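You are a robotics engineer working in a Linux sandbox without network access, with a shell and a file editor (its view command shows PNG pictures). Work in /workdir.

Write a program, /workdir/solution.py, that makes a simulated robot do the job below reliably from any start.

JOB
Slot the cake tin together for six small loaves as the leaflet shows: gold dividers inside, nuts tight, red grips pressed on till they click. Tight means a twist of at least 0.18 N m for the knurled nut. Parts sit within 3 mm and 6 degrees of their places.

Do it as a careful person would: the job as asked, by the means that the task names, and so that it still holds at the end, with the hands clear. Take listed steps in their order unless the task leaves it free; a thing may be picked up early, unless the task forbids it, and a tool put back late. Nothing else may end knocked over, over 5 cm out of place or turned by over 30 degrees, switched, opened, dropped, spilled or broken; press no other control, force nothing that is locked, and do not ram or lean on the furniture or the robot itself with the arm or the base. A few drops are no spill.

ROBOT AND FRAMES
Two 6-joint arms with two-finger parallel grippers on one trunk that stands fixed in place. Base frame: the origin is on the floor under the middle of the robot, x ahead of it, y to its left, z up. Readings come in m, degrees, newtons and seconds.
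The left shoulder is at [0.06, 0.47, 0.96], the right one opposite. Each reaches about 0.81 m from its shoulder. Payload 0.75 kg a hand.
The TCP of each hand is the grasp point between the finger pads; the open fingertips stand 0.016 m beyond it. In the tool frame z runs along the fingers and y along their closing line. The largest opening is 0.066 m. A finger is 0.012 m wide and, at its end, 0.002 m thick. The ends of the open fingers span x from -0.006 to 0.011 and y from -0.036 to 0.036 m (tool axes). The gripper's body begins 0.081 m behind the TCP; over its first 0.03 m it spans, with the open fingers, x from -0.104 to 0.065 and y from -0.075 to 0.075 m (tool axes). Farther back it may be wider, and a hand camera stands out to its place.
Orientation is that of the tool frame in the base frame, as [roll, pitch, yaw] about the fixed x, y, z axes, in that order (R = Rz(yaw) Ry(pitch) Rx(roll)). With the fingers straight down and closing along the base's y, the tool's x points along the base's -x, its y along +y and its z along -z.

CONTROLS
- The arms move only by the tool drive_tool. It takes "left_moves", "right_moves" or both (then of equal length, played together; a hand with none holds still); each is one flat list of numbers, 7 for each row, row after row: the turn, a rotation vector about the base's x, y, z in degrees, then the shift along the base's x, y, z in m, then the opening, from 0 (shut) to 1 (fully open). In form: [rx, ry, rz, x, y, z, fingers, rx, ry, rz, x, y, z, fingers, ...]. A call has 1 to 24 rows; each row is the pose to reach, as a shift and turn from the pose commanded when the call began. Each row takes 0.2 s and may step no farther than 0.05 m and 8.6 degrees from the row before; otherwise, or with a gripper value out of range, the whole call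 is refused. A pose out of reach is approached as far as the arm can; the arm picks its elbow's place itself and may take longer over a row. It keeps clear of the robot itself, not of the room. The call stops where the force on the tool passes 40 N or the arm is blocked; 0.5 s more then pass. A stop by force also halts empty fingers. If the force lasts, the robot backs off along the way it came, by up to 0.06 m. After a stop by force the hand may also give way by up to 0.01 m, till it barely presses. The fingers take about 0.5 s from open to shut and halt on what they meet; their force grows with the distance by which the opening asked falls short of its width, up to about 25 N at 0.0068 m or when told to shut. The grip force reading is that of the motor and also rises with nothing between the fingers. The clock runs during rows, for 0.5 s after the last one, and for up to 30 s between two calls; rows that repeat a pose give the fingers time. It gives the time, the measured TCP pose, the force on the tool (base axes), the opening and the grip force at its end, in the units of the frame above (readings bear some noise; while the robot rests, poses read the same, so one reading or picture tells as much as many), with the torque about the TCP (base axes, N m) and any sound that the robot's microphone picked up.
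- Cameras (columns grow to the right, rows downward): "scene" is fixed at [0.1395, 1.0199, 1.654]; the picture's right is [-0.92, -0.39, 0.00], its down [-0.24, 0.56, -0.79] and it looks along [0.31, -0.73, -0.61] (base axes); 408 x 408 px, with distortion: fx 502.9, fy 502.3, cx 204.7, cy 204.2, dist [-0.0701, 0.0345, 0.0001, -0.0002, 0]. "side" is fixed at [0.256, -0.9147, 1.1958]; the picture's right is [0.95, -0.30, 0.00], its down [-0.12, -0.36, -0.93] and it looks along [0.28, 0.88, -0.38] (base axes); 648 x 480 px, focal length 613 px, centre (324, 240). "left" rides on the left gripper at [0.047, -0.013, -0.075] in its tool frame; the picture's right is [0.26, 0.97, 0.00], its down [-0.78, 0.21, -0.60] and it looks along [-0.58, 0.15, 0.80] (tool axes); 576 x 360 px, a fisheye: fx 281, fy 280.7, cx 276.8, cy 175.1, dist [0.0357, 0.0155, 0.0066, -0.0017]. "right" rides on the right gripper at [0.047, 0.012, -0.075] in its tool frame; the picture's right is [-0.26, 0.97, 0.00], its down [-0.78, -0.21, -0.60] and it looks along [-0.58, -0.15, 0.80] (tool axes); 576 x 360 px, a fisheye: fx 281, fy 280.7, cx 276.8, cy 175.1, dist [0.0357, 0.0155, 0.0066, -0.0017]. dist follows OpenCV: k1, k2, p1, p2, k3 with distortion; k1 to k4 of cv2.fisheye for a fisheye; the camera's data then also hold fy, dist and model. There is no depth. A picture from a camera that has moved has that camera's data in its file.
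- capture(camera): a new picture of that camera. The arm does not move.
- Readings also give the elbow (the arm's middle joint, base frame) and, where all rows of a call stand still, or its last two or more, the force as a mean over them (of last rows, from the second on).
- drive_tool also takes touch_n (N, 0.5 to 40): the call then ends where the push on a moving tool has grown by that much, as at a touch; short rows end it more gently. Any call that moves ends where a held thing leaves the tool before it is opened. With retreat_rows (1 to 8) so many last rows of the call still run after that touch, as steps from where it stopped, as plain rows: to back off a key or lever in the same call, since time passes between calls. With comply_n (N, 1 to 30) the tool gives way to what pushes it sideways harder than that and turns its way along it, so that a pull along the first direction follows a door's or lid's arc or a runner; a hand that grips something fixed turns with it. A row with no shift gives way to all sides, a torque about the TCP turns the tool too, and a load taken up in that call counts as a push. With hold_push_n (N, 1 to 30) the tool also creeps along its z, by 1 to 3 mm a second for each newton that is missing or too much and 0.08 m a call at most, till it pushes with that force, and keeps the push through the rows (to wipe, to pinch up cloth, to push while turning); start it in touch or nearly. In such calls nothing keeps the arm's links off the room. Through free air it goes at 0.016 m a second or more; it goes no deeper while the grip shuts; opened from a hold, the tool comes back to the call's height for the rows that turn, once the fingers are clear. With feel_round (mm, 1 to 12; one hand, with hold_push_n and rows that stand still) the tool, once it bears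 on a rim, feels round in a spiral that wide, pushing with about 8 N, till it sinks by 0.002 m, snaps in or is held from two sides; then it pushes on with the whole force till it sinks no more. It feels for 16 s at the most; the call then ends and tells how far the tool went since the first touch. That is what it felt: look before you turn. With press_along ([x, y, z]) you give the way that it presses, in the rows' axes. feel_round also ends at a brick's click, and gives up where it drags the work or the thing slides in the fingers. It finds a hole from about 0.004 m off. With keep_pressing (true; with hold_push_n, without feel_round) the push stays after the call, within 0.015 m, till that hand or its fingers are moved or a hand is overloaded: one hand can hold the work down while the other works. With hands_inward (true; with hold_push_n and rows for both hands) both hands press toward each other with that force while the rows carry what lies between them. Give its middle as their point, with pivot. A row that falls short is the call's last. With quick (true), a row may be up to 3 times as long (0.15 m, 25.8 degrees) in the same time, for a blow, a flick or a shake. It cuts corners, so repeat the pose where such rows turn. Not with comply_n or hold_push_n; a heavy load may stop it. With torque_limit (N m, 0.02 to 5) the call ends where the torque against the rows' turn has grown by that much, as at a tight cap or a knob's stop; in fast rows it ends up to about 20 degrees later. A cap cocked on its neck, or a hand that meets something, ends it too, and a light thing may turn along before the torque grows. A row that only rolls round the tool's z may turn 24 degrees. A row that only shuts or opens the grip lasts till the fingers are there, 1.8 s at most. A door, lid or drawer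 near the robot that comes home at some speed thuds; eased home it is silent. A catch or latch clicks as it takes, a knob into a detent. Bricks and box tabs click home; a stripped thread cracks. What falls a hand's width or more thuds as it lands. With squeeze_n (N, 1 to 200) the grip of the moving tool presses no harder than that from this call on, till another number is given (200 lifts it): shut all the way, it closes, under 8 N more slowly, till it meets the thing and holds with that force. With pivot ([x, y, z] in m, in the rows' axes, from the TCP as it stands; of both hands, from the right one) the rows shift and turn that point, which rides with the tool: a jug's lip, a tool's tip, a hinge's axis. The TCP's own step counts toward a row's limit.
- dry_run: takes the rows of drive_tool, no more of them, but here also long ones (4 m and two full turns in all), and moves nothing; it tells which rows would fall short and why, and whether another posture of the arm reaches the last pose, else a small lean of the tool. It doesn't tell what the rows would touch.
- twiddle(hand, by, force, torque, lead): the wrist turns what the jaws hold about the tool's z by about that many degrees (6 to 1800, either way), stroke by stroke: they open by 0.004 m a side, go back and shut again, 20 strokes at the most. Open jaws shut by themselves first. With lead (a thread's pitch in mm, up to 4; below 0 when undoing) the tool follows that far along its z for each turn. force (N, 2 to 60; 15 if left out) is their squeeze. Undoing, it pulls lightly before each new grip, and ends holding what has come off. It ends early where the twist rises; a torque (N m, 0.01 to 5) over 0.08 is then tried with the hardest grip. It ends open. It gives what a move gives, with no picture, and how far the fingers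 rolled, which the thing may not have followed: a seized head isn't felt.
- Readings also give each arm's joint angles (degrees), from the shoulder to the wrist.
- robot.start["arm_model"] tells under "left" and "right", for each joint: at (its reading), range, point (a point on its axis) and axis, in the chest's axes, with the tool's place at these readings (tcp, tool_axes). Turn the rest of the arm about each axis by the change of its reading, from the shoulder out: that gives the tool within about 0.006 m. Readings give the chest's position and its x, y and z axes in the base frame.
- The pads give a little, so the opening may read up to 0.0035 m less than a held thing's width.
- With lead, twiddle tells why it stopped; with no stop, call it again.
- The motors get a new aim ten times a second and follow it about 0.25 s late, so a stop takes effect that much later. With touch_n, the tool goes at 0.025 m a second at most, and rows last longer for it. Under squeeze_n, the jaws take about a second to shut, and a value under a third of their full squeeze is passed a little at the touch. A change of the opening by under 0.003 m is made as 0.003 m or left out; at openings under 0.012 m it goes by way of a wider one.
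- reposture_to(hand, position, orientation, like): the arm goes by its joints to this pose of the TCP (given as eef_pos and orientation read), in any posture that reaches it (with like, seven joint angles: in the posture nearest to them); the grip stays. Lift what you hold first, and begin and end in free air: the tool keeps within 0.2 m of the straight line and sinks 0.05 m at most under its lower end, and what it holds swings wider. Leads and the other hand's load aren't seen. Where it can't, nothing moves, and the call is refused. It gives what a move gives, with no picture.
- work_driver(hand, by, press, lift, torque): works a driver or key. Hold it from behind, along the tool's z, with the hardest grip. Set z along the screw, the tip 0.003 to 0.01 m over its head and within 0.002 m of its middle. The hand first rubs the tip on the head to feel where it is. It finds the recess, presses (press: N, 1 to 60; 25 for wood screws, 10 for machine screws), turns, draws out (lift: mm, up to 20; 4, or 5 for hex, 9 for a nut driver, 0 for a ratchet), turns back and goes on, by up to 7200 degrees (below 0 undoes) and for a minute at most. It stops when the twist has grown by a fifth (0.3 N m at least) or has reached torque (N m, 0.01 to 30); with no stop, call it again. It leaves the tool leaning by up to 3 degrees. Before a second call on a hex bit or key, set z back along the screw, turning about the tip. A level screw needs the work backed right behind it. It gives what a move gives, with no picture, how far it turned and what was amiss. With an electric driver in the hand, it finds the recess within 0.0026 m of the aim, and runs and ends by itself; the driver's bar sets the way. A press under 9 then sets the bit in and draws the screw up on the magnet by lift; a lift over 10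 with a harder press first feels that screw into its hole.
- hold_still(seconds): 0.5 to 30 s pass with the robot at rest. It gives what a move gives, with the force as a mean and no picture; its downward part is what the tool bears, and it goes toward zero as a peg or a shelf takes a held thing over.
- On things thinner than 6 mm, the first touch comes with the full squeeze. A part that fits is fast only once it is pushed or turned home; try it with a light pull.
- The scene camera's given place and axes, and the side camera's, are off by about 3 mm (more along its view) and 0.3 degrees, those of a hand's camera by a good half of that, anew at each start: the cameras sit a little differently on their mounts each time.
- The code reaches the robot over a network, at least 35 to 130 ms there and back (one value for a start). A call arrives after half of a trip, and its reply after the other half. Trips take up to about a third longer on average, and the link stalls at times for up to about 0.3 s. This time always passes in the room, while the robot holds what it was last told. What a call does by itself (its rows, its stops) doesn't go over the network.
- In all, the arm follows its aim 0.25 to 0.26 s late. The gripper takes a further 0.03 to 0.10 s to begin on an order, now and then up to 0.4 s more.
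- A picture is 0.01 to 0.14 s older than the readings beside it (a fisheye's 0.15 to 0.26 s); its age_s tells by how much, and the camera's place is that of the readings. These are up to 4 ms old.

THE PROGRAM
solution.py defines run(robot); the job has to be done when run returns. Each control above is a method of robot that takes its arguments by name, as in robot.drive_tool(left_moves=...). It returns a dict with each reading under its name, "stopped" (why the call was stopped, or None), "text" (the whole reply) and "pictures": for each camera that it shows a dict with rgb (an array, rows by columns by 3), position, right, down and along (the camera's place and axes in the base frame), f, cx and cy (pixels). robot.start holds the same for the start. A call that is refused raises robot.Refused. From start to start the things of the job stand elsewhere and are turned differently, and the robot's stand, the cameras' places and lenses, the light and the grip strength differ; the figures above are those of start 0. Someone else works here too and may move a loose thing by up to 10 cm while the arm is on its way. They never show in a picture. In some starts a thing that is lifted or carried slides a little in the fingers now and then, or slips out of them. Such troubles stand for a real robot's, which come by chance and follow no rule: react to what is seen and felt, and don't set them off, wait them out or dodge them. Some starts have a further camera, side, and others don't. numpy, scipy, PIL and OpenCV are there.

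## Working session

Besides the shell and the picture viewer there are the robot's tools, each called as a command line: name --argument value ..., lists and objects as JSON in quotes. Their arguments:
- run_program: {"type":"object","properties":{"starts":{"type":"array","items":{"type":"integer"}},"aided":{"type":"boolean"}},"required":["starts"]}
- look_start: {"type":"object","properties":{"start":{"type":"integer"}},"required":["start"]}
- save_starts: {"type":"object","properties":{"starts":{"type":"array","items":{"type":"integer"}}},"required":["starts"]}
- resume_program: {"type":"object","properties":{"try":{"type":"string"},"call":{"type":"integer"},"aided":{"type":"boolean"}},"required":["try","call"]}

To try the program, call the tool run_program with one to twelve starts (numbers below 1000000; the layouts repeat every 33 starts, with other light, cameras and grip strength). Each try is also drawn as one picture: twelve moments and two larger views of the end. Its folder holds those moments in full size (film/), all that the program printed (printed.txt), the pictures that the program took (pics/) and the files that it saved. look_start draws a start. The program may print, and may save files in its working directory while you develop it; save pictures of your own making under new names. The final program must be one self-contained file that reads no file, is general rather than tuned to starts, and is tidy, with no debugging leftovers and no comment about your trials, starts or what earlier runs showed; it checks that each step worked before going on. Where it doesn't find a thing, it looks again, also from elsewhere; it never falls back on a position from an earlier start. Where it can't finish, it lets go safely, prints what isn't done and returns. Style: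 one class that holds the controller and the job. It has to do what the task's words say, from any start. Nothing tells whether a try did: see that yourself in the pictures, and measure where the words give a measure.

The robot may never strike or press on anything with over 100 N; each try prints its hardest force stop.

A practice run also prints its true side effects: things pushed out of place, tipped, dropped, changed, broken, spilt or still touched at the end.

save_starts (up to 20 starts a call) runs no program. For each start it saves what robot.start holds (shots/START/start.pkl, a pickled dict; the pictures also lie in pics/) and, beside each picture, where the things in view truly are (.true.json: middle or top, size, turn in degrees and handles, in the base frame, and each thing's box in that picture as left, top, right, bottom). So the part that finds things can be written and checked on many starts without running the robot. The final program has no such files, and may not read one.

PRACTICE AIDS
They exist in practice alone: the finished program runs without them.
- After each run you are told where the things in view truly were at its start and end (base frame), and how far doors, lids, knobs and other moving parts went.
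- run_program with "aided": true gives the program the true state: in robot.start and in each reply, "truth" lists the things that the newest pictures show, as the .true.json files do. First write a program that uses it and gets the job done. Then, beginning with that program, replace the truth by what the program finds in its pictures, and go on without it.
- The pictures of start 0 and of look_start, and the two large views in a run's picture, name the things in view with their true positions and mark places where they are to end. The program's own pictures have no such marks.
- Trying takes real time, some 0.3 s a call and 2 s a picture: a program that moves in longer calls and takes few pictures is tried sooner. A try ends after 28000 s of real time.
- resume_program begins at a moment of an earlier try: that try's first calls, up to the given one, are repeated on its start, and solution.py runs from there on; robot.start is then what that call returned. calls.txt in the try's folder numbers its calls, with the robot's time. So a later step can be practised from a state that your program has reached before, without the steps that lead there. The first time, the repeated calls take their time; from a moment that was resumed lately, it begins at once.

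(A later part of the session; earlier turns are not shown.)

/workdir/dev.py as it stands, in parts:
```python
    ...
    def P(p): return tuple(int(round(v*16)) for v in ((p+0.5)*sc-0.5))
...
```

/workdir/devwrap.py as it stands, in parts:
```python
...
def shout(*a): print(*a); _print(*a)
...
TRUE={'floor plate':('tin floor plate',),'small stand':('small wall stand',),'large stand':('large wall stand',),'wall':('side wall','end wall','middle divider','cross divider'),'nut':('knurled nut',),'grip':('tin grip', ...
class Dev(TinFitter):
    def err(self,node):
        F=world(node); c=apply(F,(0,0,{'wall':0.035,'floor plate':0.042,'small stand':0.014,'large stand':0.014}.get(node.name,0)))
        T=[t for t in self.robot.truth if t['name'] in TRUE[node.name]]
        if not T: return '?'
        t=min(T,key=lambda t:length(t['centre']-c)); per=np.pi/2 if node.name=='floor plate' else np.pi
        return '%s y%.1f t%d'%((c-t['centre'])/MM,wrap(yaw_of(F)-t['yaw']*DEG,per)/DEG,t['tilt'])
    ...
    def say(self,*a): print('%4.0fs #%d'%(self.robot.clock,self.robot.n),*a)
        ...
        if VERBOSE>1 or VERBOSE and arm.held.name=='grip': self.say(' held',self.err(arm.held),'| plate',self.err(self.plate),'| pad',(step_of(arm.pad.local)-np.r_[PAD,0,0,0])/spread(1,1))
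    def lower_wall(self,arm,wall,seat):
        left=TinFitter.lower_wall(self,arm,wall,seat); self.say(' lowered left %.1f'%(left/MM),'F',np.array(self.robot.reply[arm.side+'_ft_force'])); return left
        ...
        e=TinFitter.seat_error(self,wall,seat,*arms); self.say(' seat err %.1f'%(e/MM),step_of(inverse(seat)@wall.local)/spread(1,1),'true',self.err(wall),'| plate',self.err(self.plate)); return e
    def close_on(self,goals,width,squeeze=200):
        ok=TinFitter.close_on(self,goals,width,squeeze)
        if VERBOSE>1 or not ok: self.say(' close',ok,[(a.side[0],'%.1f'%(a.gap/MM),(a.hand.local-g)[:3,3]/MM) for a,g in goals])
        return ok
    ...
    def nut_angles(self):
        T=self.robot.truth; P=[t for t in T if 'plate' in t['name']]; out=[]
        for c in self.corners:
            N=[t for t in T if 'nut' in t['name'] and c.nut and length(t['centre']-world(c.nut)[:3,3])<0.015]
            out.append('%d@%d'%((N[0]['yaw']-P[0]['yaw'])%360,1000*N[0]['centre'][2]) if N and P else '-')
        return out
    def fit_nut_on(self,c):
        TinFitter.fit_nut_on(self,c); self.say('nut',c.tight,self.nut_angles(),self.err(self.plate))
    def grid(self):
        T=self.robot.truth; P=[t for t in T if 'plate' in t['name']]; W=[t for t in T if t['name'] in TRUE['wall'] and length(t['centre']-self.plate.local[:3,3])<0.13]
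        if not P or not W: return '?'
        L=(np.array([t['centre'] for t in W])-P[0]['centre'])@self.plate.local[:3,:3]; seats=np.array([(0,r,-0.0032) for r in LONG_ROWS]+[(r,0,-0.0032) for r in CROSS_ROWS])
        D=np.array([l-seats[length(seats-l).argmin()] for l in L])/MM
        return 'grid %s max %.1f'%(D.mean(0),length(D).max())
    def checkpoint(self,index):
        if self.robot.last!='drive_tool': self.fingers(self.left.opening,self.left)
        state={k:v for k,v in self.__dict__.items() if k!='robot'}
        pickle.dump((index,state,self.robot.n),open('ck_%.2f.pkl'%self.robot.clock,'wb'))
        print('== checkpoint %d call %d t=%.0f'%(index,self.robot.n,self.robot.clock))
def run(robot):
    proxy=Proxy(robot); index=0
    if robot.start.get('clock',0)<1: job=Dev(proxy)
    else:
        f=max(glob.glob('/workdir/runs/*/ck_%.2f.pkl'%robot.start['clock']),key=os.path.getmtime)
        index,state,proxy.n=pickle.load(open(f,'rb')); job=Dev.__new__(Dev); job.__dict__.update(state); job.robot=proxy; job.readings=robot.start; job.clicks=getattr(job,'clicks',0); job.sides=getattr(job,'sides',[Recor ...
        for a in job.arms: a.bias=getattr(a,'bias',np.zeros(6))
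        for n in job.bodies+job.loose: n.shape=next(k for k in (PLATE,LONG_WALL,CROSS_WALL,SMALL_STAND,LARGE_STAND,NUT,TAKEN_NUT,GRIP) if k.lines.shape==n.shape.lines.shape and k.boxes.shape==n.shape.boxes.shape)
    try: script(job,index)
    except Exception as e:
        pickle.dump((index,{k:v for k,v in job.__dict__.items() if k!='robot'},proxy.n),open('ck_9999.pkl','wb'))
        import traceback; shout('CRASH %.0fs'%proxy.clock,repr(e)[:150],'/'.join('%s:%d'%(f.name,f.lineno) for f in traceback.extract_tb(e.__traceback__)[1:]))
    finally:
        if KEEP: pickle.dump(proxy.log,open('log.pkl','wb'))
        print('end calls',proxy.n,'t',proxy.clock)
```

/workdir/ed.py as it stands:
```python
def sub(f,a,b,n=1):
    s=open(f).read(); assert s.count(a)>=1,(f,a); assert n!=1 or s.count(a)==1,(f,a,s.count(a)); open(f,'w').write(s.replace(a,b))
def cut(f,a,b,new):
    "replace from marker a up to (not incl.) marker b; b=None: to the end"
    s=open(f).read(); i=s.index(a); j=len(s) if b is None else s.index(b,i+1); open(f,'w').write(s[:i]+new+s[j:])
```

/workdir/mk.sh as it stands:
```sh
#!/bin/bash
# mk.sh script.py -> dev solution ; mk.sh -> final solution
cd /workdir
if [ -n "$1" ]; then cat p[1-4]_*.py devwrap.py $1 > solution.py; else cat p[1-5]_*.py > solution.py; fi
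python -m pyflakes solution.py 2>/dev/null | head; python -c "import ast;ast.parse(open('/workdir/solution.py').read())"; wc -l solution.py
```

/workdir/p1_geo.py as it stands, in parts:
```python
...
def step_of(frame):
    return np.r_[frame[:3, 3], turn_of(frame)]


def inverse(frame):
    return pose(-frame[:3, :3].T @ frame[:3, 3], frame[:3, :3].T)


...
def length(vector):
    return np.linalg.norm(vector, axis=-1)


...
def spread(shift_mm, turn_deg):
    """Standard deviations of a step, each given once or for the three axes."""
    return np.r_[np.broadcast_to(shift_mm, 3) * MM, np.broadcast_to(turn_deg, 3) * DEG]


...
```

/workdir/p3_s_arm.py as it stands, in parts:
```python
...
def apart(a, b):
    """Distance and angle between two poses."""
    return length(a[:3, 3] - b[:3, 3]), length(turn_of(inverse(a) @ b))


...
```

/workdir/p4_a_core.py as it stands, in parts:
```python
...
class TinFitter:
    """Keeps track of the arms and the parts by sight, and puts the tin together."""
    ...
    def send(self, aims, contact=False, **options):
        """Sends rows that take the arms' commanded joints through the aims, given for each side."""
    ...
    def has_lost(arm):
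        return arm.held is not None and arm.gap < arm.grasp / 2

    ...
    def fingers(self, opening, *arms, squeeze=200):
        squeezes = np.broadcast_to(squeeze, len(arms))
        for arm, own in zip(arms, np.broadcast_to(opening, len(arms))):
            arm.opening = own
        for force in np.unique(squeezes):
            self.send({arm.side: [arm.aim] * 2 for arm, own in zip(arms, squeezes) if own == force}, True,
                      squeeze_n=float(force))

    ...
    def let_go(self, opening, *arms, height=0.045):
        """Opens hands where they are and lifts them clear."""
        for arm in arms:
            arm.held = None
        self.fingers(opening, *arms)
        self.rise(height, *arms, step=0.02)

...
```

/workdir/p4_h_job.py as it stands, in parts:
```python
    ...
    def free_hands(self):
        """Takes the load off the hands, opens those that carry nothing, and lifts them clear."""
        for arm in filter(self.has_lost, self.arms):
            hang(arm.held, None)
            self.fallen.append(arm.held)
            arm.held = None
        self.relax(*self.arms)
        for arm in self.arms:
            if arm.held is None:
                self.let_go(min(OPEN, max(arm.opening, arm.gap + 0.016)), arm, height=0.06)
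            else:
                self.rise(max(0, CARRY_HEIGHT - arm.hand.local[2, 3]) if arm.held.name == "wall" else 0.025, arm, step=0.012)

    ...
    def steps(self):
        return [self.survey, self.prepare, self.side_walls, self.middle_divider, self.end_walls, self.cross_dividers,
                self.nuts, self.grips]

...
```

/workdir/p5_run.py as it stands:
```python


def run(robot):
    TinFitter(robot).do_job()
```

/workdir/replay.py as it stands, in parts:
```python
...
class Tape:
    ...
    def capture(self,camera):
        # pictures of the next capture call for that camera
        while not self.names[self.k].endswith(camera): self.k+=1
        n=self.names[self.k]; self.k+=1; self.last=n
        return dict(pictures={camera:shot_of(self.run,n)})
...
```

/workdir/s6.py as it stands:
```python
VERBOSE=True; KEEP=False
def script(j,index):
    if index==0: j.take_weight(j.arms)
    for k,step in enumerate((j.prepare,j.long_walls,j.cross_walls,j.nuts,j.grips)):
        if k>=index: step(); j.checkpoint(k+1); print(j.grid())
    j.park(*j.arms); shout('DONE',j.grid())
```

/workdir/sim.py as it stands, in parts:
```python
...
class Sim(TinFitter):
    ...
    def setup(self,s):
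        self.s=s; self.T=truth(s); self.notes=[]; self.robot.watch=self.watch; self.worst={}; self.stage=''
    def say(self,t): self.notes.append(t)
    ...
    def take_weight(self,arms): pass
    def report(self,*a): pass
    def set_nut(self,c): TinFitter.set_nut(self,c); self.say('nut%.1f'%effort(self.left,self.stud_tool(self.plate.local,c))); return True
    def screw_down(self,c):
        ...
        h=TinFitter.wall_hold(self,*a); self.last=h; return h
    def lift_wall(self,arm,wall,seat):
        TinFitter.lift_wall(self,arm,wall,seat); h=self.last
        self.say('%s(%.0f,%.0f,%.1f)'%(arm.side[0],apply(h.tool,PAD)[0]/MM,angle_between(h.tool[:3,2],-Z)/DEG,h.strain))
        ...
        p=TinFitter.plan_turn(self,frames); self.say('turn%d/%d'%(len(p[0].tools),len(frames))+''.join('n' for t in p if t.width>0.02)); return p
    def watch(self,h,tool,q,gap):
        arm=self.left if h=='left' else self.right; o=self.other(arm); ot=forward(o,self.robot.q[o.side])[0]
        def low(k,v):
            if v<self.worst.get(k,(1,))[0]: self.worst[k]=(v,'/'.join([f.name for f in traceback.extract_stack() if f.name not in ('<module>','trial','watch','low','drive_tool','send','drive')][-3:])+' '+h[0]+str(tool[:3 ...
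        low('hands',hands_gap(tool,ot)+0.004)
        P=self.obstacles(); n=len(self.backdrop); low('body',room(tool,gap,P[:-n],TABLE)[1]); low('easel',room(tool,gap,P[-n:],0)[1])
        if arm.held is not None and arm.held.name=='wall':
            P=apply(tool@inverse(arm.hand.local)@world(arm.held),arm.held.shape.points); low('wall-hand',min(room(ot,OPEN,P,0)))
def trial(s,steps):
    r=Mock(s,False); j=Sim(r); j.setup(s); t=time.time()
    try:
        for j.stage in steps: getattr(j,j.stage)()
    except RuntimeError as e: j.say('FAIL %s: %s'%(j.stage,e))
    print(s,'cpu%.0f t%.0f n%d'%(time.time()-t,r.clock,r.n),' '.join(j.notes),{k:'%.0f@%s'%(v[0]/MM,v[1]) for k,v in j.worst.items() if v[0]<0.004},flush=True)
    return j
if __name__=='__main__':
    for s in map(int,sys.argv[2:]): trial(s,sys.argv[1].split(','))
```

```bash
cd /workdir; python - <<'E'
from ed import *
sub('p4_h_job.py','''                self.let_go(min(OPEN, max(arm.opening, arm.gap + 0.016)), arm, height=0.06)
''','''                self.let_go(arm.opening or min(OPEN, arm.gap + 0.016), arm, height=np.clip(0.97 - arm.hand.local[2, 3], 0, 0.06))
''')
f='devwrap.py'
cut(f,'    def lower_wall','    def close_on','''    def lower_wall(self,arm,wall):
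        n=self.robot.n; left=TinFitter.lower_wall(self,arm,wall); self.low='lowered left %.1f in %d calls'%(left/MM,self.robot.n-n); return left
    def seat_error(self,wall):
        e=TinFitter.seat_error(self,wall); self.say(getattr(self,'low',''),'seat err %.1f'%(e/MM),step_of(inverse(wall.seat)@wall.local)/spread(1,1),'t'+self.err(wall).split('t')[-1]); return e
    def walls_offset(self):
        o=TinFitter.walls_offset(self); self.say(' offset %.1f'%(o/MM),self.grid()); return o
    def persist(self,step):
        def logged():
            try: step()
            except Exception as e: self.tb(e); raise
        return TinFitter.persist(self,logged)
    def tb(self,e):
        import traceback; self.mishaps=getattr(self,'mishaps',[])+['%d:%s'%(self.robot.clock,str(e)[:34])]
        self.say('!!',type(e).__name__,'/'.join('%s:%d'%(f.name,f.lineno) for f in traceback.extract_tb(e.__traceback__)[1:]))
        if len(self.mishaps)>MOST: raise KeyboardInterrupt
    def recover(self):
        try: TinFitter.recover(self)
        except Exception as e: self.tb(e); raise
        self.say('recovered',self.err(self.plate)); self.checkpoint(self.index)
    def shows(self,part):
        ok=TinFitter.shows(self,part); self.say(' shows',part.name,ok,self.err(part)); return ok
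    def carry(self,arm,goal):
        self.carried=1; TinFitter.carry(self,arm,goal)
    def fly(self,goals,height=CLEAR_HEIGHT):
        if getattr(self,'carried',0) and VERBOSE>1: self.say(' carry at %.3f'%height)
        self.carried=0; TinFitter.fly(self,goals,height)
    def fit_grip_on(self,c):
        TinFitter.fit_grip_on(self,c); self.say('grip',self.grid()); self.checkpoint(self.index)
    def verdict(self):
        T={}
        for cam in ['scene','left','right']: self.robot.capture(camera=cam); T.update({(t['name'],*np.round(t['centre'],3)):t for t in self.robot.truth})
        T=list(T.values()); P=[t for t in T if 'plate' in t['name']][0]; out=[]
        W=[(0,r,-0.0032) for r in LONG_ROWS]+[(r,0,-0.0032) for r in CROSS_ROWS]
        for name,seats in (('wall',W),('nut',[c.seat[:3,3]-0.042*Z for c in self.corners]),('grip',[c.seat[:3,3]-0.042*Z for c in self.sides])):
            L=(np.array([t['centre'] for t in T if t['name'] in TRUE[name]]+[[9,9,9]])-P['centre'])@self.plate.local[:3,:3]
            out.append(name+' '+' '.join('%.1f'%min(99,length(L-s).min()/MM) for s in np.array(seats)))
        out.append('tilt %d'%max(t['tilt'] for t in T if t['name'] in TRUE['wall']+TRUE['grip']))
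        out+=['%s %.0f'%(s.name[0],apart(s.local,s.home)[0]/MM) for s in (self.small,self.large)]
        return ' | '.join(out)
''')
s=open(f).read().replace('c.nut','c.part').replace('c.tight','c.done'); open(f,'w').write(s)
sub(f,"self.nut_angles(),self.err(self.plate))\n    def grid","self.nut_angles(),self.err(self.plate),self.grid()); self.checkpoint(self.index)\n    def grid")
sub(f,"        if self.robot.last!='drive_tool': self.fingers(self.left.opening,self.left)","        if self.robot.last!='drive_tool': self.send({'left':[self.left.aim]},True)")
cut(f,"job.readings=robot.start; job.clicks","        for n in job.bodies","job.readings=robot.start; job.mishaps=[]\n")
sub(f,"    except Exception as e:\n        pickle","    except BaseException as e:\n        pickle")
open('s6.py','w').write('''VERBOSE=True; KEEP=False; MOST=12
def script(j,index):
    j.take_weight(j.arms)
    for j.index,step in enumerate(j.steps()):
        if j.index>=index:
            if not j.persist(step): shout('NOT DONE',step.__name__); break
            j.checkpoint(j.index+1)
    j.persist(j.withdraw); shout('END',j.verdict(),getattr(j,'mishaps',''))
''')
f='sim.py'
sub(f,"def lift_wall(self,arm,wall,seat):\n        TinFitter.lift_wall(self,arm,wall,seat)","def lift_wall(self,arm,wall):\n        TinFitter.lift_wall(self,arm,wall)")
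sub(f,"    def report(self,*a): pass\n","    def has_lost(self,a): return False\n    def walls_offset(self): self.offs=getattr(self,'offs',[2,2,0,0]); return self.offs.pop(0)*MM\n    def carry(self,arm,goal):\n        self.carried=1; TinFitter.carry(self,arm,goal)\n    def fly(self,goals,height=CLEAR_HEIGHT):\n        if getattr(self,'carried',0): self.say('h%.0f'%(1000*height))\n        self.carried=0; TinFitter.fly(self,goals,height)\n")
sub(f,"for j.stage in steps: getattr(j,j.stage)()","for step in j.steps()[:steps]: j.stage=step.__name__; step()")
sub(f,"for s in map(int,sys.argv[2:]): trial(s,sys.argv[1].split(','))","for s in map(int,sys.argv[1:]): trial(s,99)")
E
cat simall.sh; python sim.py 0 13
```

```text
#!/bin/bash
cd /workdir
(python sim.py ${1:-prepare,long_walls,cross_walls,nuts,grips} $(seq 0 2 32) > o1.txt 2>&1 &  python sim.py ${1:-prepare,long_walls,cross_walls,nuts,grips} $(seq 1 2 31) > o2.txt 2>&1; wait)
cat o1.txt o2.txt | sort -n | sed -e 's/[lr]([-0-9,.]*) //g' -e 's/move_grip roll/g/g' -e 's/move_nut/mn/g' -e 's/slide_[ls][0-9]* //g' -e 's/turn/T/g' -e 's/nut0/n/g' -e 's/press/P/g' -e 's/cpu[0-9]* //' -e 's/ n[0-9][0-9][0-9]*//'Traceback (most recent call last):
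  File "/workdir/sim.py", line 85, in <module>
    for s in map(int,sys.argv[1:]): trial(s,99)
                                    ~~~~~^^^^^^
  File "/workdir/sim.py", line 80, in trial
    for step in j.steps()[:steps]: j.stage=step.__name__; step()
                                                          ~~~~^^
  File "<string>", line 2529, in side_walls
  File "<string>", line 2145, in place_walls
  File "<string>", line 2129, in place_wall
  File "<string>", line 2094, in lower_wall
  File "<string>", line 2089, in watch_wall
  File "/workdir/sim.py", line 73, in watch
    low('hands',hands_gap(tool,ot)+0.004)
                ~~~~~~~~~^^^^^^^^^
  File "<string>", line 875, in hands_gap
  File "<string>", line 875, in <genexpr>
IndexError: too many indices for array: array is 1-dimensional, but 2 were indexed
```

```bash
cd /workdir; sed -i 's/self.robot.watch=self.watch/self.robot.watch=self.monitor/; s/def watch(self,h,tool,q,gap)/def monitor(self,h,tool,q,gap)/; s/'"'"'watch'"'"','"'"'low'"'"'/'"'"'monitor'"'"','"'"'low'"'"'/' sim.py; sed -i 's/\${1:-prepare,long_walls,cross_walls,nuts,grips} //g' simall.sh; time ./simall.sh | cut -c1-260
```

```text
0 t889 mn h810 move_grip h810 roll91 T15/15 h810 n.1 T9/9 h810 n.1 T16/18n h810 n.1 T16/17n h810 n.1 h855 P(32,0.3) T11/11nn move_grip h810 roll6 h810 P(32,0.3) {}
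1 t844 T13/13 h810 n.0 T12/12 h810 n.0 T18/18 h810 n.0 T14/14n h840 n.0 move_grip h810 roll6 h885 P(8,0.4) T9/9nn move_grip h810 roll6 h885 P(32,0.3) {}
2 t852 T16/16 h810 n.0 T13/13 h810 n.0 T17/17 h855 n.0 T14/14n h810 n.0 move_grip h810 roll12 h885 P(8,0.3) T9/9nn move_grip h810 roll6 h885 P(32,0.3) {}
3 t899 T10/10 h810 n.0 T26/26 h810 n.0 T4/4 h810 n.2 T19/19n h825 n.0 move_grip h810 roll6 h885 P(32,0.7) T6/6nn move_grip h810 roll90 move_grip h810 roll6 h885 P(0,0.0) {}
4 t812 T10/10 h825 n.0 h825 n.0 T26/27n h810 n.0 mn h810 h840 n.4 move_grip h810 roll18 h855 P(32,0.4) move_grip h810 roll6 h840 P(0,0.0) {}
5 t882 mn h810 T17/17 h810 n.0 T13/13 h810 n.0 T17/17 h810 n.0 T14/14n h825 n.0 move_grip h810 roll6 h870 P(8,0.3) T9/9nn move_grip h810 roll6 move_grip h810 roll0 h885 P(32,0.3) {}
6 t925 mn h810 T17/17 h810 n.0 T24/24 h825 n.8 h825 n.0 T4/4n T3/3n T17/17n h810 n.0 move_grip h810 roll6 h840 P(0,0.0) T6/6nn move_grip h810 roll90 move_grip h810 roll6 h885 P(24,0.4) {}
7 t843 T12/12 h825 n.1 T9/9 h810 n.0 T18/18 h810 n.0 T16/16n mn h810 h810 n.0 move_grip h810 roll6 h840 P(16,0.3) T7/7nn move_grip h810 roll2 h825 P(32,0.3) {}
8 t885 mn h810 mn h810 T15/15 h810 n.0 T14/14 h810 n.0 T18/18 h810 n.0 T16/16n h810 n.0 T19/19nn h885 P(32,0.5) move_grip h810 roll12 h825 P(32,0.3) {}
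9 t827 mn h810 T10/10 h810 n.0 T9/9 h810 n.0 T18/18 h810 n.0 T16/16n h810 n.0 h855 P(24,0.1) T7/7nn move_grip h810 roll6 h870 P(32,0.3) {}
10 t862 mn h810 move_grip h810 roll12 T13/13 h810 n.0 T24/24 h810 n.8 h810 n.0 T4/4n T16/16n h810 n.0 h885 P(8,0.0) T6/6nn move_grip h810 roll6 h885 P(24,0.4) {}
11 t808 mn h810 T14/14 h810 n.0 T26/26 h840 n.2 h810 n.4 mn h810 h810 n.0 move_grip h810 roll7 h810 P(0,0.0) move_grip h810 roll12 h870 P(16,0.5) {}
12 t915 T14/14 h825 n.1 T9/9 h810 n.0 T17/17 h810 n.0 T16/16n mn h810 h810 n.0 move_grip h810 roll90 move_grip h810 roll6 h855 P(16,0.3) T7/7nn move_grip h810 roll96 move_grip h810 roll6 h885 P(32,0.3) {}
13 t971 move_grip h810 roll90 T14/14 T8/8 h810 n.4 T17/17 h810 n.6 T14/14 h840 n.4 T14/17nn T5/5n mn h810 h810 n.6 T16/16nn h810 P(32,0.4) T18/31nn T14/14nn move_grip h810 roll6 h810 P(32,0.4) {}
14 t794 T9/9 h810 n.0 h870 n.1 T24/31n h810 n.0 T8/8n mn h810 h870 n.4 h825 P(8,0.2) move_grip h810 roll6 h870 P(32,0.4) {}
15 t849 T15/15 h840 n.0 T14/14 h810 n.0 T16/16 h810 n.0 T14/14n h810 n.0 h855 P(16,0.2) T7/7nn move_grip h810 roll6 move_grip h810 roll0 h885 P(32,0.3) {}
16 t861 mn h810 move_grip h810 roll90 T15/15 h810 n.0 T24/24 h810 n.8 h810 n.0 T4/4n T16/16n h810 n.0 h855 P(8,0.0) T6/6nn move_grip h810 roll6 h885 P(24,0.4) {}
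17 t877 mn h810 T10/10 h810 n.0 T26/26 h810 n.0 T4/4 h840 n.2 T19/19n h810 n.0 move_grip h810 roll18 h885 P(32,0.7) T6/6nn move_grip h810 roll14 h885 P(0,0.0) {}
18 t828 T9/9 h825 n.1 h825 n.6 T23/29nn h840 n.0 T7/7n mn h810 h810 n.3 move_grip h810 roll12 h885 P(32,0.3) move_grip h810 roll6 h855 P(32,0.2) {}
19 t903 mn h810 T14/14 h810 n.0 T14/14 h810 n.0 T17/17 h810 n.0 T16/16n h810 n.0 T16/16nn move_grip h825 roll6 h810 P(16,0.7) move_grip h825 roll6 h870 P(32,0.8) {}
20 t866 mn h810 T16/16 h810 n.0 T13/13 h810 n.0 T18/18 h825 n.0 T16/16n h810 n.0 T12/12nn move_grip h810 roll18 h885 P(32,0.2) move_grip h810 roll6 h885 P(32,0.5) {}
21 t893 T15/15 h810 n.0 T24/24 h810 n.8 h810 n.0 T4/4n T16/16n h840 n.0 move_grip h810 roll6 h870 P(0,0.0) T6/6nn move_grip h810 roll90 move_grip h810 roll6 h885 P(24,0.4) {}
22 t951 mn h810 T17/17 T6/6 h810 n.4 T16/16 h810 n.4 T16/16 h810 n.3 T18/18n h810 n.3 T11/11nn move_grip h810 roll18 h810 P(16,0.4) T16/16nn move_grip h810 roll90 move_grip h810 roll6 h855 P(32,0.5) {}
23 t889 mn h810 mn h810 T14/14 h810 n.0 T9/9 h810 n.0 T17/17 h810 n.0 T16/16n h810 n.0 move_grip h810 roll12 h855 P(16,0.3) T8/8nn move_grip h810 roll12 h885 P(32,0.3) {}
24 t831 mn h810 T14/14 h810 n.0 T22/26 h810 n.0 T6/6 h840 n.1 h810 n.0 move_grip h810 roll90 move_grip h810 roll12 h825 P(0,0.0) move_grip h810 roll12 h870 P(16,0.4) {}
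25 t911 mn h810 move_grip h810 roll92 T14/14 h810 n.0 T24/24 h825 n.8 h810 n.0 T4/4n T16/16n h840 n.0 move_grip h810 roll6 h885 P(0,0.0) T6/6nn move_grip h810 roll90 move_grip h810 roll6 h885 P(24,0.4) {}
26 t824 T11/11 h810 n.0 T26/26 h855 n.2 h840 n.4 mn h810 h810 n.0 move_grip h810 roll90 move_grip h810 roll12 h825 P(0,0.0) move_grip h810 roll12 h885 P(24,0.4) {}
27 t884 mn h810 move_grip h810 roll4 T18/18 h810 n.1 T9/9 h810 n.1 T15/17n h840 n.1 T16/19n h810 n.1 h840 P(32,0.3) T11/11nn move_grip h840 roll6 h810 P(32,0.3) {}
28 t904 T16/16 h810 n.0 T14/14 h810 n.0 T17/17 h825 n.0 T16/16n h855 n.0 T19/19nn move_grip h810 roll90 move_grip h810 roll6 h885 P(32,0.5) move_grip h810 roll6 h825 P(32,0.3) {}
29 t955 mn h810 T16/16 h810 n.0 T12/12 h810 n.0 T17/17 h810 n.0 T14/14n h810 n.0 move_grip h810 roll18 h840 P(8,0.3) T9/9nn move_grip h810 roll90 move_grip h810 roll6 move_grip h810 roll0 h885 P(32,0.3) {}
30 t863 T9/9 h840 n.1 h825 n.8 T23/29nn h825 n.0 T7/7n mn h810 h810 n.4 move_grip h810 roll12 h885 P(32,0.4) move_grip h810 roll90 move_grip h810 roll6 h855 P(16,0.8) {}
31 t837 T10/10 h825 n.6 h810 n.1 T23/29nn h810 n.0 T7/7n mn h810 h810 n.3 move_grip h810 roll6 h855 P(16,0.6) move_grip h810 roll3 move_grip h810 roll0 h870 P(32,0.4) {}
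32 t927 mn h810 T12/12 h810 n.0 T26/26 h840 n.0 T4/4 h810 n.2 T19/19n mn h810 h810 n.0 move_grip h810 roll90 move_grip h810 roll6 h870 P(32,0.7) T6/6nn move_grip h810 roll6 h885 P(0,0.0) {}
real	6m55.272s
user	13m4.089s
sys	0m0.405s
```

```bash
cd /workdir
./mk.sh s6.py
```

```text
2718 solution.py
```

run_program --starts '[1,3,7,12,13,29]' --aided true

```text
start 1: the program ran to its end; ended at 4509 s after 2187 calls; force stops 0; side effects: none; picture: runs/043_start1/film.png
truly, at the start (base frame, m): tin floor plate middle [0.519, -0.034, 0.782], turned -93.0 degrees; side wall middle [0.569, 0.276, 0.783], turned -91.0 degrees; side wall middle [0.679, 0.273, 0.783], turned -91.0 degrees; middle divider middle [0.624, 0.275, 0.783], turned -91.0 degrees; end wall middle [0.558, -0.236, 0.783], turned -4.0 degrees; end wall middle [0.549, -0.356, 0.783], turned -4.0 degrees; cross divider middle [0.553, -0.296, 0.783], turned -4.0 degrees; cross divider middle [0.544, -0.416, 0.783], turned -4.0 degrees; knurled nut middle [0.411, 0.349, 0.755], turned 5.0 degrees; knurled nut middle [0.48, 0.387, 0.755], turned 102.0 degrees; knurled nut middle [0.398, 0.245, 0.755], turned -80.0 degrees; knurled nut middle [0.437, 0.16, 0.755], turned -148.0 degrees; tin grip middle [0.433, 0.445, 0.748], turned -1.0 degrees; tin grip middle [0.507, 0.251, 0.756], turned -25.0 degrees; small wall stand middle [0.549, 0.276, 0.754], turned -91.0 degrees
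truly, at the end (base frame, m): tin floor plate middle [0.427, 0.008, 0.782], turned 99.0 degrees; side wall middle [0.516, 0.022, 0.779], turned 99.0 degrees; side wall middle [0.338, -0.005, 0.779], turned 99.0 degrees; middle divider middle [0.427, 0.008, 0.779], turned 99.0 degrees; end wall middle [0.413, 0.097, 0.779], turned -171.0 degrees; end wall middle [0.441, -0.08, 0.779], turned -171.0 degrees; cross divider middle [0.422, 0.038, 0.779], turned -171.0 degrees; cross divider middle [0.432, -0.022, 0.779], turned -171.0 degrees; knurled nut middle [0.345, -0.105, 0.821], turned -155.0 degrees; knurled nut middle [0.54, -0.074, 0.821], turned 3.0 degrees; knurled nut middle [0.51, 0.12, 0.821], turned -85.0 degrees; knurled nut middle [0.315, 0.09, 0.821], turned -63.0 degrees; tin grip middle [0.338, -0.005, 0.812], turned -82.0 degrees; tin grip middle [0.475, 0.274, 0.756], turned -26.0 degrees; large wall stand middle [0.549, -0.36, 0.754], turned -93.0 degrees; small wall stand middle [0.517, 0.298, 0.754], turned -92.0 degrees
NOT DONE grips
END wall 0.9 0.2 0.3 0.3 0.6 0.6 1.0 | nut 0.7 1.2 1.2 0.7 | grip 1.2 99.0 | tilt 90 | s 41 | l 33 ["1809:can't get hold of a grip", "2108:can't get hold of a grip", "2408:can't get hold of a grip", "2706:can't get hold of a grip", "3007:can't get hold of a grip", "3308:can't get hold of a grip", "3606:can't get hold of a grip", "3906:can't get hold of a grip", "4203:can't get hold of a grip", "4502:can't get hold of a grip"]

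start 3: the program ran to its end; ended at 3435 s after 1623 calls; force stops 0; side effects: none; picture: runs/043_start3/film.png
truly, at the start (base frame, m): tin floor plate middle [0.476, -0.025, 0.782], turned -87.0 degrees; side wall middle [0.515, 0.28, 0.783], turned -90.0 degrees; side wall middle [0.625, 0.28, 0.783], turned -90.0 degrees; middle divider middle [0.57, 0.28, 0.783], turned -90.0 degrees; end wall middle [0.505, -0.223, 0.783], turned -1.0 degrees; end wall middle [0.504, -0.343, 0.783], turned -1.0 degrees; cross divider middle [0.505, -0.283, 0.783], turned -1.0 degrees; cross divider middle [0.503, -0.403, 0.783], turned -1.0 degrees; knurled nut middle [0.518, 0.478, 0.747], turned 177.0 degrees; knurled nut middle [0.366, 0.464, 0.747], turned 74.0 degrees; knurled nut middle [0.375, 0.247, 0.755], turned -90.0 degrees; knurled nut middle [0.414, 0.154, 0.755], turned -114.0 degrees; tin grip middle [0.402, 0.405, 0.756], turned -54.0 degrees; tin grip middle [0.454, 0.206, 0.756], turned -32.0 degrees; small wall stand middle [0.495, 0.28, 0.754], turned -90.0 degrees
truly, at the end (base frame, m): tin floor plate middle [0.395, 0.004, 0.782], turned 87.0 degrees; side wall middle [0.485, 0.0, 0.779], turned 87.0 degrees; side wall middle [0.305, 0.008, 0.779], turned 87.0 degrees; middle divider middle [0.395, 0.004, 0.779], turned 87.0 degrees; end wall middle [0.398, 0.094, 0.779], turned 177.0 degrees; end wall middle [0.39, -0.086, 0.779], turned 177.0 degrees; cross divider middle [0.396, 0.034, 0.779], turned 177.0 degrees; cross divider middle [0.393, -0.026, 0.779], turned 177.0 degrees; knurled nut middle [0.301, 0.107, 0.821], turned -77.0 degrees; knurled nut middle [0.292, -0.09, 0.821], turned -116.0 degrees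; knurled nut middle [0.498, 0.098, 0.821], turned -121.0 degrees; knurled nut middle [0.489, -0.099, 0.821], turned -84.0 degrees; tin grip middle [0.305, 0.008, 0.812], turned -93.0 degrees; tin grip middle [0.417, 0.242, 0.756], turned 148.0 degrees; large wall stand middle [0.505, -0.348, 0.754], turned -90.0 degrees; small wall stand middle [0.5, 0.286, 0.754], turned -91.0 degrees
NOT DONE grips
END wall 0.3 0.2 0.3 1.2 0.5 0.6 0.8 | nut 0.7 0.7 0.7 0.7 | grip 0.9 99.0 | tilt 90 | s 11 | l 34 ['513:the nut has slipped out of the fin', "1615:can't get hold of a grip", "1815:can't get hold of a grip", "2016:can't get hold of a grip", "2219:can't get hold of a grip", "2422:can't get hold of a grip", "2624:can't get hold of a grip", "2824:can't get hold of a grip", "3025:can't get hold of a grip", "3226:can't get hold of a grip", "3426:can't get hold of a grip"]

start 7: the program ran to its end; ended at 3015 s after 1417 calls; force stops 0; side effects: none; picture: runs/043_start7/film.png
truly, at the start (base frame, m): tin floor plate middle [0.441, -0.068, 0.782], turned 7.0 degrees; side wall middle [0.515, 0.23, 0.783], turned -90.0 degrees; side wall middle [0.625, 0.23, 0.783], turned -90.0 degrees; middle divider middle [0.57, 0.23, 0.783], turned -90.0 degrees; end wall middle [0.487, -0.283, 0.783], turned -4.0 degrees; end wall middle [0.478, -0.402, 0.783], turned -4.0 degrees; cross divider middle [0.482, -0.343, 0.783], turned -4.0 degrees; cross divider middle [0.474, -0.462, 0.783], turned -4.0 degrees; knurled nut middle [0.326, 0.314, 0.752], turned 159.0 degrees; knurled nut middle [0.501, 0.403, 0.747], turned 85.0 degrees; knurled nut middle [0.392, 0.189, 0.755], turned -95.0 degrees; knurled nut middle [0.456, 0.126, 0.755], turned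 3.0 degrees; tin grip middle [0.345, 0.377, 0.752], turned 2.0 degrees; tin grip middle [0.429, 0.184, 0.756], turned -90.0 degrees; small wall stand middle [0.495, 0.23, 0.754], turned -90.0 degrees
truly, at the end (base frame, m): tin floor plate middle [0.406, -0.071, 0.782], turned 87.0 degrees; side wall middle [0.496, -0.075, 0.779], turned 87.0 degrees; side wall middle [0.316, -0.067, 0.779], turned 87.0 degrees; middle divider middle [0.406, -0.071, 0.779], turned 87.0 degrees; end wall middle [0.41, 0.019, 0.779], turned 177.0 degrees; end wall middle [0.402, -0.161, 0.779], turned 177.0 degrees; cross divider middle [0.407, -0.041, 0.779], turned 178.0 degrees; cross divider middle [0.405, -0.101, 0.779], turned 178.0 degrees; knurled nut middle [0.312, 0.032, 0.821], turned -174.0 degrees; knurled nut middle [0.499, -0.174, 0.821], turned -54.0 degrees; knurled nut middle [0.303, -0.165, 0.821], turned 91.0 degrees; knurled nut middle [0.509, 0.023, 0.821], turned 9.0 degrees; tin grip middle [0.345, 0.378, 0.752], turned 1.0 degrees; tin grip middle [0.486, 0.259, 0.756], turned -91.0 degrees; large wall stand middle [0.478, -0.402, 0.754], turned -93.0 degrees; small wall stand middle [0.496, 0.231, 0.754], turned -90.0 degrees
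NOT DONE grips
END wall 0.4 0.2 0.4 0.4 0.5 0.5 0.4 | nut 0.7 0.7 1.3 0.7 | grip 99.0 99.0 | tilt 90 | s 3 | l 29 ["1439:can't get hold of a grip", "1619:can't get hold of a grip", "1791:can't get hold of a grip", "1965:can't get hold of a grip", "2139:can't get hold of a grip", "2314:can't get hold of a grip", "2488:can't get hold of a grip", "2662:can't get hold of a grip", "2835:can't get hold of a grip", "3009:can't get hold of a grip"]

start 12: the program ran to its end; ended at 3592 s after 1651 calls; force stops 0; side effects: none; picture: runs/043_start12/film.png
truly, at the start (base frame, m): tin floor plate middle [0.523, -0.067, 0.782], turned 177.0 degrees; side wall middle [0.515, 0.23, 0.783], turned -90.0 degrees; side wall middle [0.625, 0.23, 0.783], turned -90.0 degrees; middle divider middle [0.57, 0.23, 0.783], turned -90.0 degrees; end wall middle [0.496, -0.276, 0.783], turned -3.0 degrees; end wall middle [0.489, -0.396, 0.783], turned -3.0 degrees; cross divider middle [0.492, -0.336, 0.783], turned -3.0 degrees; cross divider middle [0.486, -0.456, 0.783], turned -3.0 degrees; knurled nut middle [0.329, 0.308, 0.753], turned -64.0 degrees; knurled nut middle [0.396, 0.382, 0.747], turned 129.0 degrees; knurled nut middle [0.351, 0.191, 0.755], turned 167.0 degrees; knurled nut middle [0.411, 0.154, 0.755], turned -5.0 degrees; tin grip middle [0.535, 0.387, 0.751], turned 177.0 degrees; tin grip middle [0.464, 0.159, 0.756], turned 16.0 degrees; small wall stand middle [0.495, 0.23, 0.754], turned -90.0 degrees
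truly, at the end (base frame, m): tin floor plate middle [0.404, -0.075, 0.782], turned -67.0 degrees; side wall middle [0.487, -0.039, 0.779], turned 113.0 degrees; side wall middle [0.321, -0.109, 0.779], turned 113.0 degrees; middle divider middle [0.404, -0.074, 0.779], turned 113.0 degrees; end wall middle [0.369, 0.008, 0.779], turned -157.0 degrees; end wall middle [0.439, -0.158, 0.779], turned -157.0 degrees; cross divider middle [0.392, -0.046, 0.779], turned -157.0 degrees; cross divider middle [0.415, -0.102, 0.779], turned -157.0 degrees; knurled nut middle [0.275, -0.022, 0.821], turned 1.0 degrees; knurled nut middle [0.457, 0.054, 0.821], turned -164.0 degrees; knurled nut middle [0.351, -0.203, 0.821], turned -5.0 degrees; knurled nut middle [0.532, -0.128, 0.821], turned -130.0 degrees; tin grip middle [0.392, 0.214, 0.756], turned 143.0 degrees; tin grip middle [0.321, -0.109, 0.812], turned -68.0 degrees; large wall stand middle [0.488, -0.404, 0.754], turned -92.0 degrees; small wall stand middle [0.498, 0.231, 0.754], turned -90.0 degrees
NOT DONE grips
END wall 1.3 1.0 0.8 0.3 0.9 1.4 0.3 | nut 0.6 1.6 1.6 0.6 | grip 99.0 1.2 | tilt 90 | s 3 | l 36 ["1702:can't get hold of a grip", "1908:can't get hold of a grip", "2116:can't get hold of a grip", "2324:can't get hold of a grip", "2531:can't get hold of a grip", "2750:can't get hold of a grip", "2958:can't get hold of a grip", "3167:can't get hold of a grip", "3375:can't get hold of a grip", "3584:can't get hold of a grip"]

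start 13: the program ran to its end; ended at 2044 s after 1344 calls; force stops 0; side effects: none; picture: runs/043_start13/film.png
truly, at the start (base frame, m): tin floor plate middle [0.584, -0.109, 0.782], turned -92.0 degrees; side wall middle [0.615, 0.18, 0.783], turned -90.0 degrees; side wall middle [0.725, 0.18, 0.783], turned -90.0 degrees; middle divider middle [0.67, 0.18, 0.783], turned -90.0 degrees; end wall middle [0.593, -0.327, 0.783], turned -4.0 degrees; end wall middle [0.585, -0.446, 0.783], turned -4.0 degrees; cross divider middle [0.589, -0.386, 0.783], turned -4.0 degrees; cross divider middle [0.581, -0.506, 0.783], turned -4.0 degrees; knurled nut middle [0.451, 0.283, 0.755], turned -177.0 degrees; knurled nut middle [0.553, 0.247, 0.755], turned -115.0 degrees; knurled nut middle [0.45, 0.111, 0.755], turned -3.0 degrees; knurled nut middle [0.507, 0.052, 0.755], turned -119.0 degrees; tin grip middle [0.48, 0.345, 0.748], turned 62.0 degrees; tin grip middle [0.543, 0.125, 0.759], turned -90.0 degrees; large wall stand middle [0.587, -0.416, 0.754], turned -94.0 degrees; small wall stand middle [0.595, 0.18, 0.754], turned -90.0 degrees
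truly, at the end (base frame, m): tin floor plate middle [0.494, -0.081, 0.782], turned -75.0 degrees; side wall middle [0.406, -0.103, 0.779], turned -75.0 degrees; side wall middle [0.581, -0.059, 0.779], turned -75.0 degrees; middle divider middle [0.494, -0.081, 0.779], turned -75.0 degrees; end wall middle [0.517, -0.168, 0.779], turned 14.0 degrees; end wall middle [0.47, 0.006, 0.779], turned 14.0 degrees; cross divider middle [0.502, -0.11, 0.779], turned 14.0 degrees; cross divider middle [0.486, -0.052, 0.779], turned 14.0 degrees; knurled nut middle [0.373, -0.012, 0.821], turned -122.0 degrees; knurled nut middle [0.614, -0.151, 0.821], turned 158.0 degrees; knurled nut middle [0.563, 0.039, 0.821], turned -28.0 degrees; knurled nut middle [0.424, -0.202, 0.821], turned 140.0 degrees; tin grip middle [0.406, -0.103, 0.812], turned -75.0 degrees; tin grip middle [0.581, -0.059, 0.812], turned -75.0 degrees; large wall stand middle [0.585, -0.453, 0.754], turned -93.0 degrees
END wall 0.7 0.2 1.1 0.4 0.5 0.5 1.4 | nut 2.0 1.0 1.2 2.1 | grip 1.1 1.4 | tilt 0 | s 48 | l 36 ['542:the nut has slipped out of the fin', '925:the nut has slipped out of the fin', "1897:can't get hold of a grip"]

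start 29: the program ran to its end; ended at 1937 s after 1223 calls; force stops 0; side effects: none; picture: runs/043_start29/film.png
truly, at the start (base frame, m): tin floor plate middle [0.554, 0.008, 0.782], turned -89.0 degrees; side wall middle [0.565, 0.28, 0.783], turned -90.0 degrees; side wall middle [0.675, 0.28, 0.783], turned -90.0 degrees; middle divider middle [0.62, 0.28, 0.783], turned -90.0 degrees; end wall middle [0.521, -0.218, 0.783], turned -1.0 degrees; end wall middle [0.519, -0.338, 0.783], turned -1.0 degrees; cross divider middle [0.52, -0.278, 0.783], turned -1.0 degrees; cross divider middle [0.518, -0.398, 0.783], turned -1.0 degrees; knurled nut middle [0.464, 0.375, 0.755], turned 0.0 degrees; knurled nut middle [0.467, 0.483, 0.747], turned -72.0 degrees; knurled nut middle [0.495, 0.244, 0.755], turned -82.0 degrees; knurled nut middle [0.374, 0.163, 0.752], turned -48.0 degrees; tin grip middle [0.593, 0.357, 0.756], turned -97.0 degrees; tin grip middle [0.478, 0.208, 0.756], turned 1.0 degrees; small wall stand middle [0.545, 0.28, 0.754], turned -90.0 degrees; large wall stand middle [0.519, -0.308, 0.754], turned -91.0 degrees
truly, at the end (base frame, m): tin floor plate middle [0.459, -0.017, 0.782], turned 113.0 degrees; side wall middle [0.542, 0.019, 0.779], turned 114.0 degrees; side wall middle [0.376, -0.053, 0.779], turned 113.0 degrees; middle divider middle [0.459, -0.017, 0.779], turned 114.0 degrees; end wall middle [0.423, 0.065, 0.779], turned -156.0 degrees; end wall middle [0.495, -0.1, 0.779], turned -156.0 degrees; cross divider middle [0.447, 0.01, 0.779], turned -156.0 degrees; cross divider middle [0.471, -0.045, 0.779], turned -156.0 degrees; knurled nut middle [0.408, -0.147, 0.821], turned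 -143.0 degrees; knurled nut middle [0.589, -0.069, 0.821], turned -159.0 degrees; knurled nut middle [0.51, 0.112, 0.821], turned 7.0 degrees; knurled nut middle [0.33, 0.034, 0.821], turned 32.0 degrees; tin grip middle [0.542, 0.019, 0.812], turned -67.0 degrees; tin grip middle [0.376, -0.053, 0.812], turned -67.0 degrees; large wall stand middle [0.52, -0.343, 0.754], turned -90.0 degrees; small wall stand middle [0.511, 0.294, 0.754], turned -92.0 degrees
END wall 0.5 0.2 0.5 0.7 0.6 0.5 0.5 | nut 0.6 1.3 1.3 0.6 | grip 1.0 1.0 | tilt 0 | s 39 | l 34 ['765:the nut has slipped out of the fin', "1867:can't get hold of a grip"]
```

```bash
cd /workdir; for s in 1 7 13; do echo "=== $s"; awk '/checkpoint 7/{f=1} f' runs/043_start$s/log.txt | cut -c1-170 | head -24; done
```

```text
=== 1
== checkpoint 7 call 958 t=1397
1397s #958 move grip [472.9 273.4 755.9] [-2.1 -0.6 -0.1] y0.2 t90
1401s #960  moved False [(array([432.8, 444.8, 748.2]), '[-1.2 -3.2  0.2] y1.0 t90')]
1401s #960 move grip [432.8 444.8 748.2] [-1.2 -3.2  0.2] y1.0 t90
1434s #974   lower left -0.8 [ 1.2 -0.1] Fz 0.8
1438s #978  moved True []
1471s #994  held [ 0.3 -1.6 -0.3] y0.3 t0 | plate [ 0.1 -2.1 -0. ] y0.2 t0 | pad [-0.5 -0.5 -0.2 -0.3  2.  -0.2]
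1474s #998  held [-0.3 -0.6  0.5] y0.5 t2 | plate [ 0.1 -2.1 -0. ] y0.2 t0 | pad [-0.2 -0.7 -1.3 -0.3  3.6 -0.6]
1484s #1008   lower left 2.0 [ 0.7 -0.3] Fz 11.5
   [sound] 1491s #1014 snap
1491s #1015  press True steps 6 sank 1.5 lean 12
1494s #1019 grip grid [ 0.3 -0.7  0.2] max 1.5
== checkpoint 7 call 1020 t=1496
1524s #1040 turned [422.   18.4] -81 off [  5.3 -11.6] -0.4 [ 0.3 -1.1 -0. ] y-0.3 t0 ['264@821', '176@821', '198@821', '106@821']
1537s #1046 move grip [475.2 272.9 755.9] [ 0.2 -1.1 -0.1] y0.6 t90
1545s #1048  moved False []
1561s #1055 move grip [475.3 273.5 755.9] [ 0.3 -0.5 -0.1] y0.5 t90
1569s #1057  moved False []
1585s #1064 move grip [475.2 273.6 755.9] [ 0.2 -0.4 -0.1] y0.5 t90
1593s #1066  moved False []
1609s #1073 move grip [475.1 273.8 755.9] [ 0.1 -0.2 -0.1] y0.5 t90
1617s #1075  moved False []
1633s #1082 move grip [475.1 273.8 755.9] [ 0.1 -0.2 -0.1] y0.6 t90
1641s #1084  moved False []
=== 7
== checkpoint 7 call 862 t=1268
1268s #862 move grip [429.2 181.4 755.8] [ 0.2 -3.6 -0.2] y-0.4 t90
1273s #864  moved False [(array([344.6, 373.6, 752.8]), '[-0.4 -4.4  0.8] y-0.0 t66')]
1273s #864 move grip [344.6 373.6 752.8] [-0.4 -4.4  0.8] y-0.0 t66
1289s #869  moved False []
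1296s #871 move grip [429.9 182.9 756. ] [ 0.9 -2.1  0. ] y-0.5 t90
1305s #873  moved False []
1311s #875 move grip [429.9 182.8 756. ] [ 0.9 -2.2  0. ] y-0.6 t90
1320s #877  moved False []
1326s #879 move grip [429.7 182.8 756.1] [ 0.7 -2.2  0.1] y-0.6 t90
1335s #881  moved False []
1341s #883 move grip [429.7 182.6 756. ] [ 0.7 -2.4  0. ] y-0.6 t90
1350s #885  moved False []
1356s #887 move grip [429.6 182.7 756.1] [ 0.6 -2.3  0.1] y-0.5 t90
1365s #889  moved False []
1371s #891 move grip [429.6 182.8 756. ] [ 0.6 -2.2  0. ] y-0.4 t90
1379s #893  moved False []
1386s #895 move grip [429.7 182.8 756.1] [ 0.7 -2.2  0.1] y-0.5 t90
1394s #897  moved False []
1400s #899 move grip [429.6 182.6 756. ] [ 0.6 -2.4  0. ] y-0.5 t90
1410s #901  moved False []
1416s #903 move grip [429.6 182.5 756. ] [ 0.6 -2.5  0. ] y-0.6 t90
1425s #905  moved False []
1431s #907 move grip [429.5 182.7 756. ] [ 0.5 -2.3  0. ] y-0.6 t90
=== 13
== checkpoint 7 call 1093 t=1592
1594s #1095 move grip [462.3 246.4 755.9] [ -8.7 -11.6  -0.1] y3.6 t90
1636s #1116   lower left -0.4 [0.4 0.3] Fz 5.5
1640s #1120  moved True []
1679s #1140  held [ 0.8  0.2 -1. ] y-0.5 t0 | plate [ 0.5 -0.3  0. ] y-0.2 t0 | pad [-0.7 -0.1  0.8  0.1 -0.5  0.2]
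1685s #1148  held [ 1.5 -0.1 -0.6] y-0.4 t0 | plate [ 0.7 -0.2  0. ] y-0.2 t0 | pad [-0.5 -0.3  0.2 -0.  -0.4  0.3]
1692s #1156   lower left 1.4 [ 1.1 -0.9] Fz 5.9
   [sound] 1698s #1161 snap
1698s #1162  press True steps 5 sank 1.5 lean 32
1701s #1166 grip grid [0.9 0.1 0.2] max 1.7
== checkpoint 7 call 1167 t=1702
1760s #1210 turned [496.9 -85.1] 105 off [-3.3  4.1] -0.3 [ 0.6  0.  -0. ] y-0.4 t0 ['313@821', '215@821', '233@821', '46@821']
1897s #1260 !! RuntimeError grips:2555/fit_all:2549/fit_grip_on:2656/fit_grip_on:2414/fetch:1803
Trouble: can't get hold of a grip
1908s #1267 recovered [ 0.8 -0.2 -0. ] y-0.3 t0
== checkpoint 7 call 1268 t=1909
2015s #1314  held [ 0.5  0.3 -0.6] y-0.2 t1 | plate [ 1.1 -0.2 -0. ] y-0.6 t0 | pad [ 5.4  0.1 -4.2  0.2  0.4  0.3]
2021s #1322  held [ 0.   0.1 -0.3] y0.3 t1 | plate [ 1.3 -0.  -0. ] y-0.6 t0 | pad [ 5.6 -0.1 -4.5  0.2  0.5  0.3]
2028s #1328   lower left 1.3 [-0.2 -0.4] Fz 8.7
   [sound] 2034s #1334 snap
2035s #1335  press True steps 6 sank 1.6 lean 34
2037s #1339 grip grid [0.1 0.3 0.2] max 1.4
== checkpoint 7 call 1340 t=2039
== checkpoint 8 call 1340 t=2039
```

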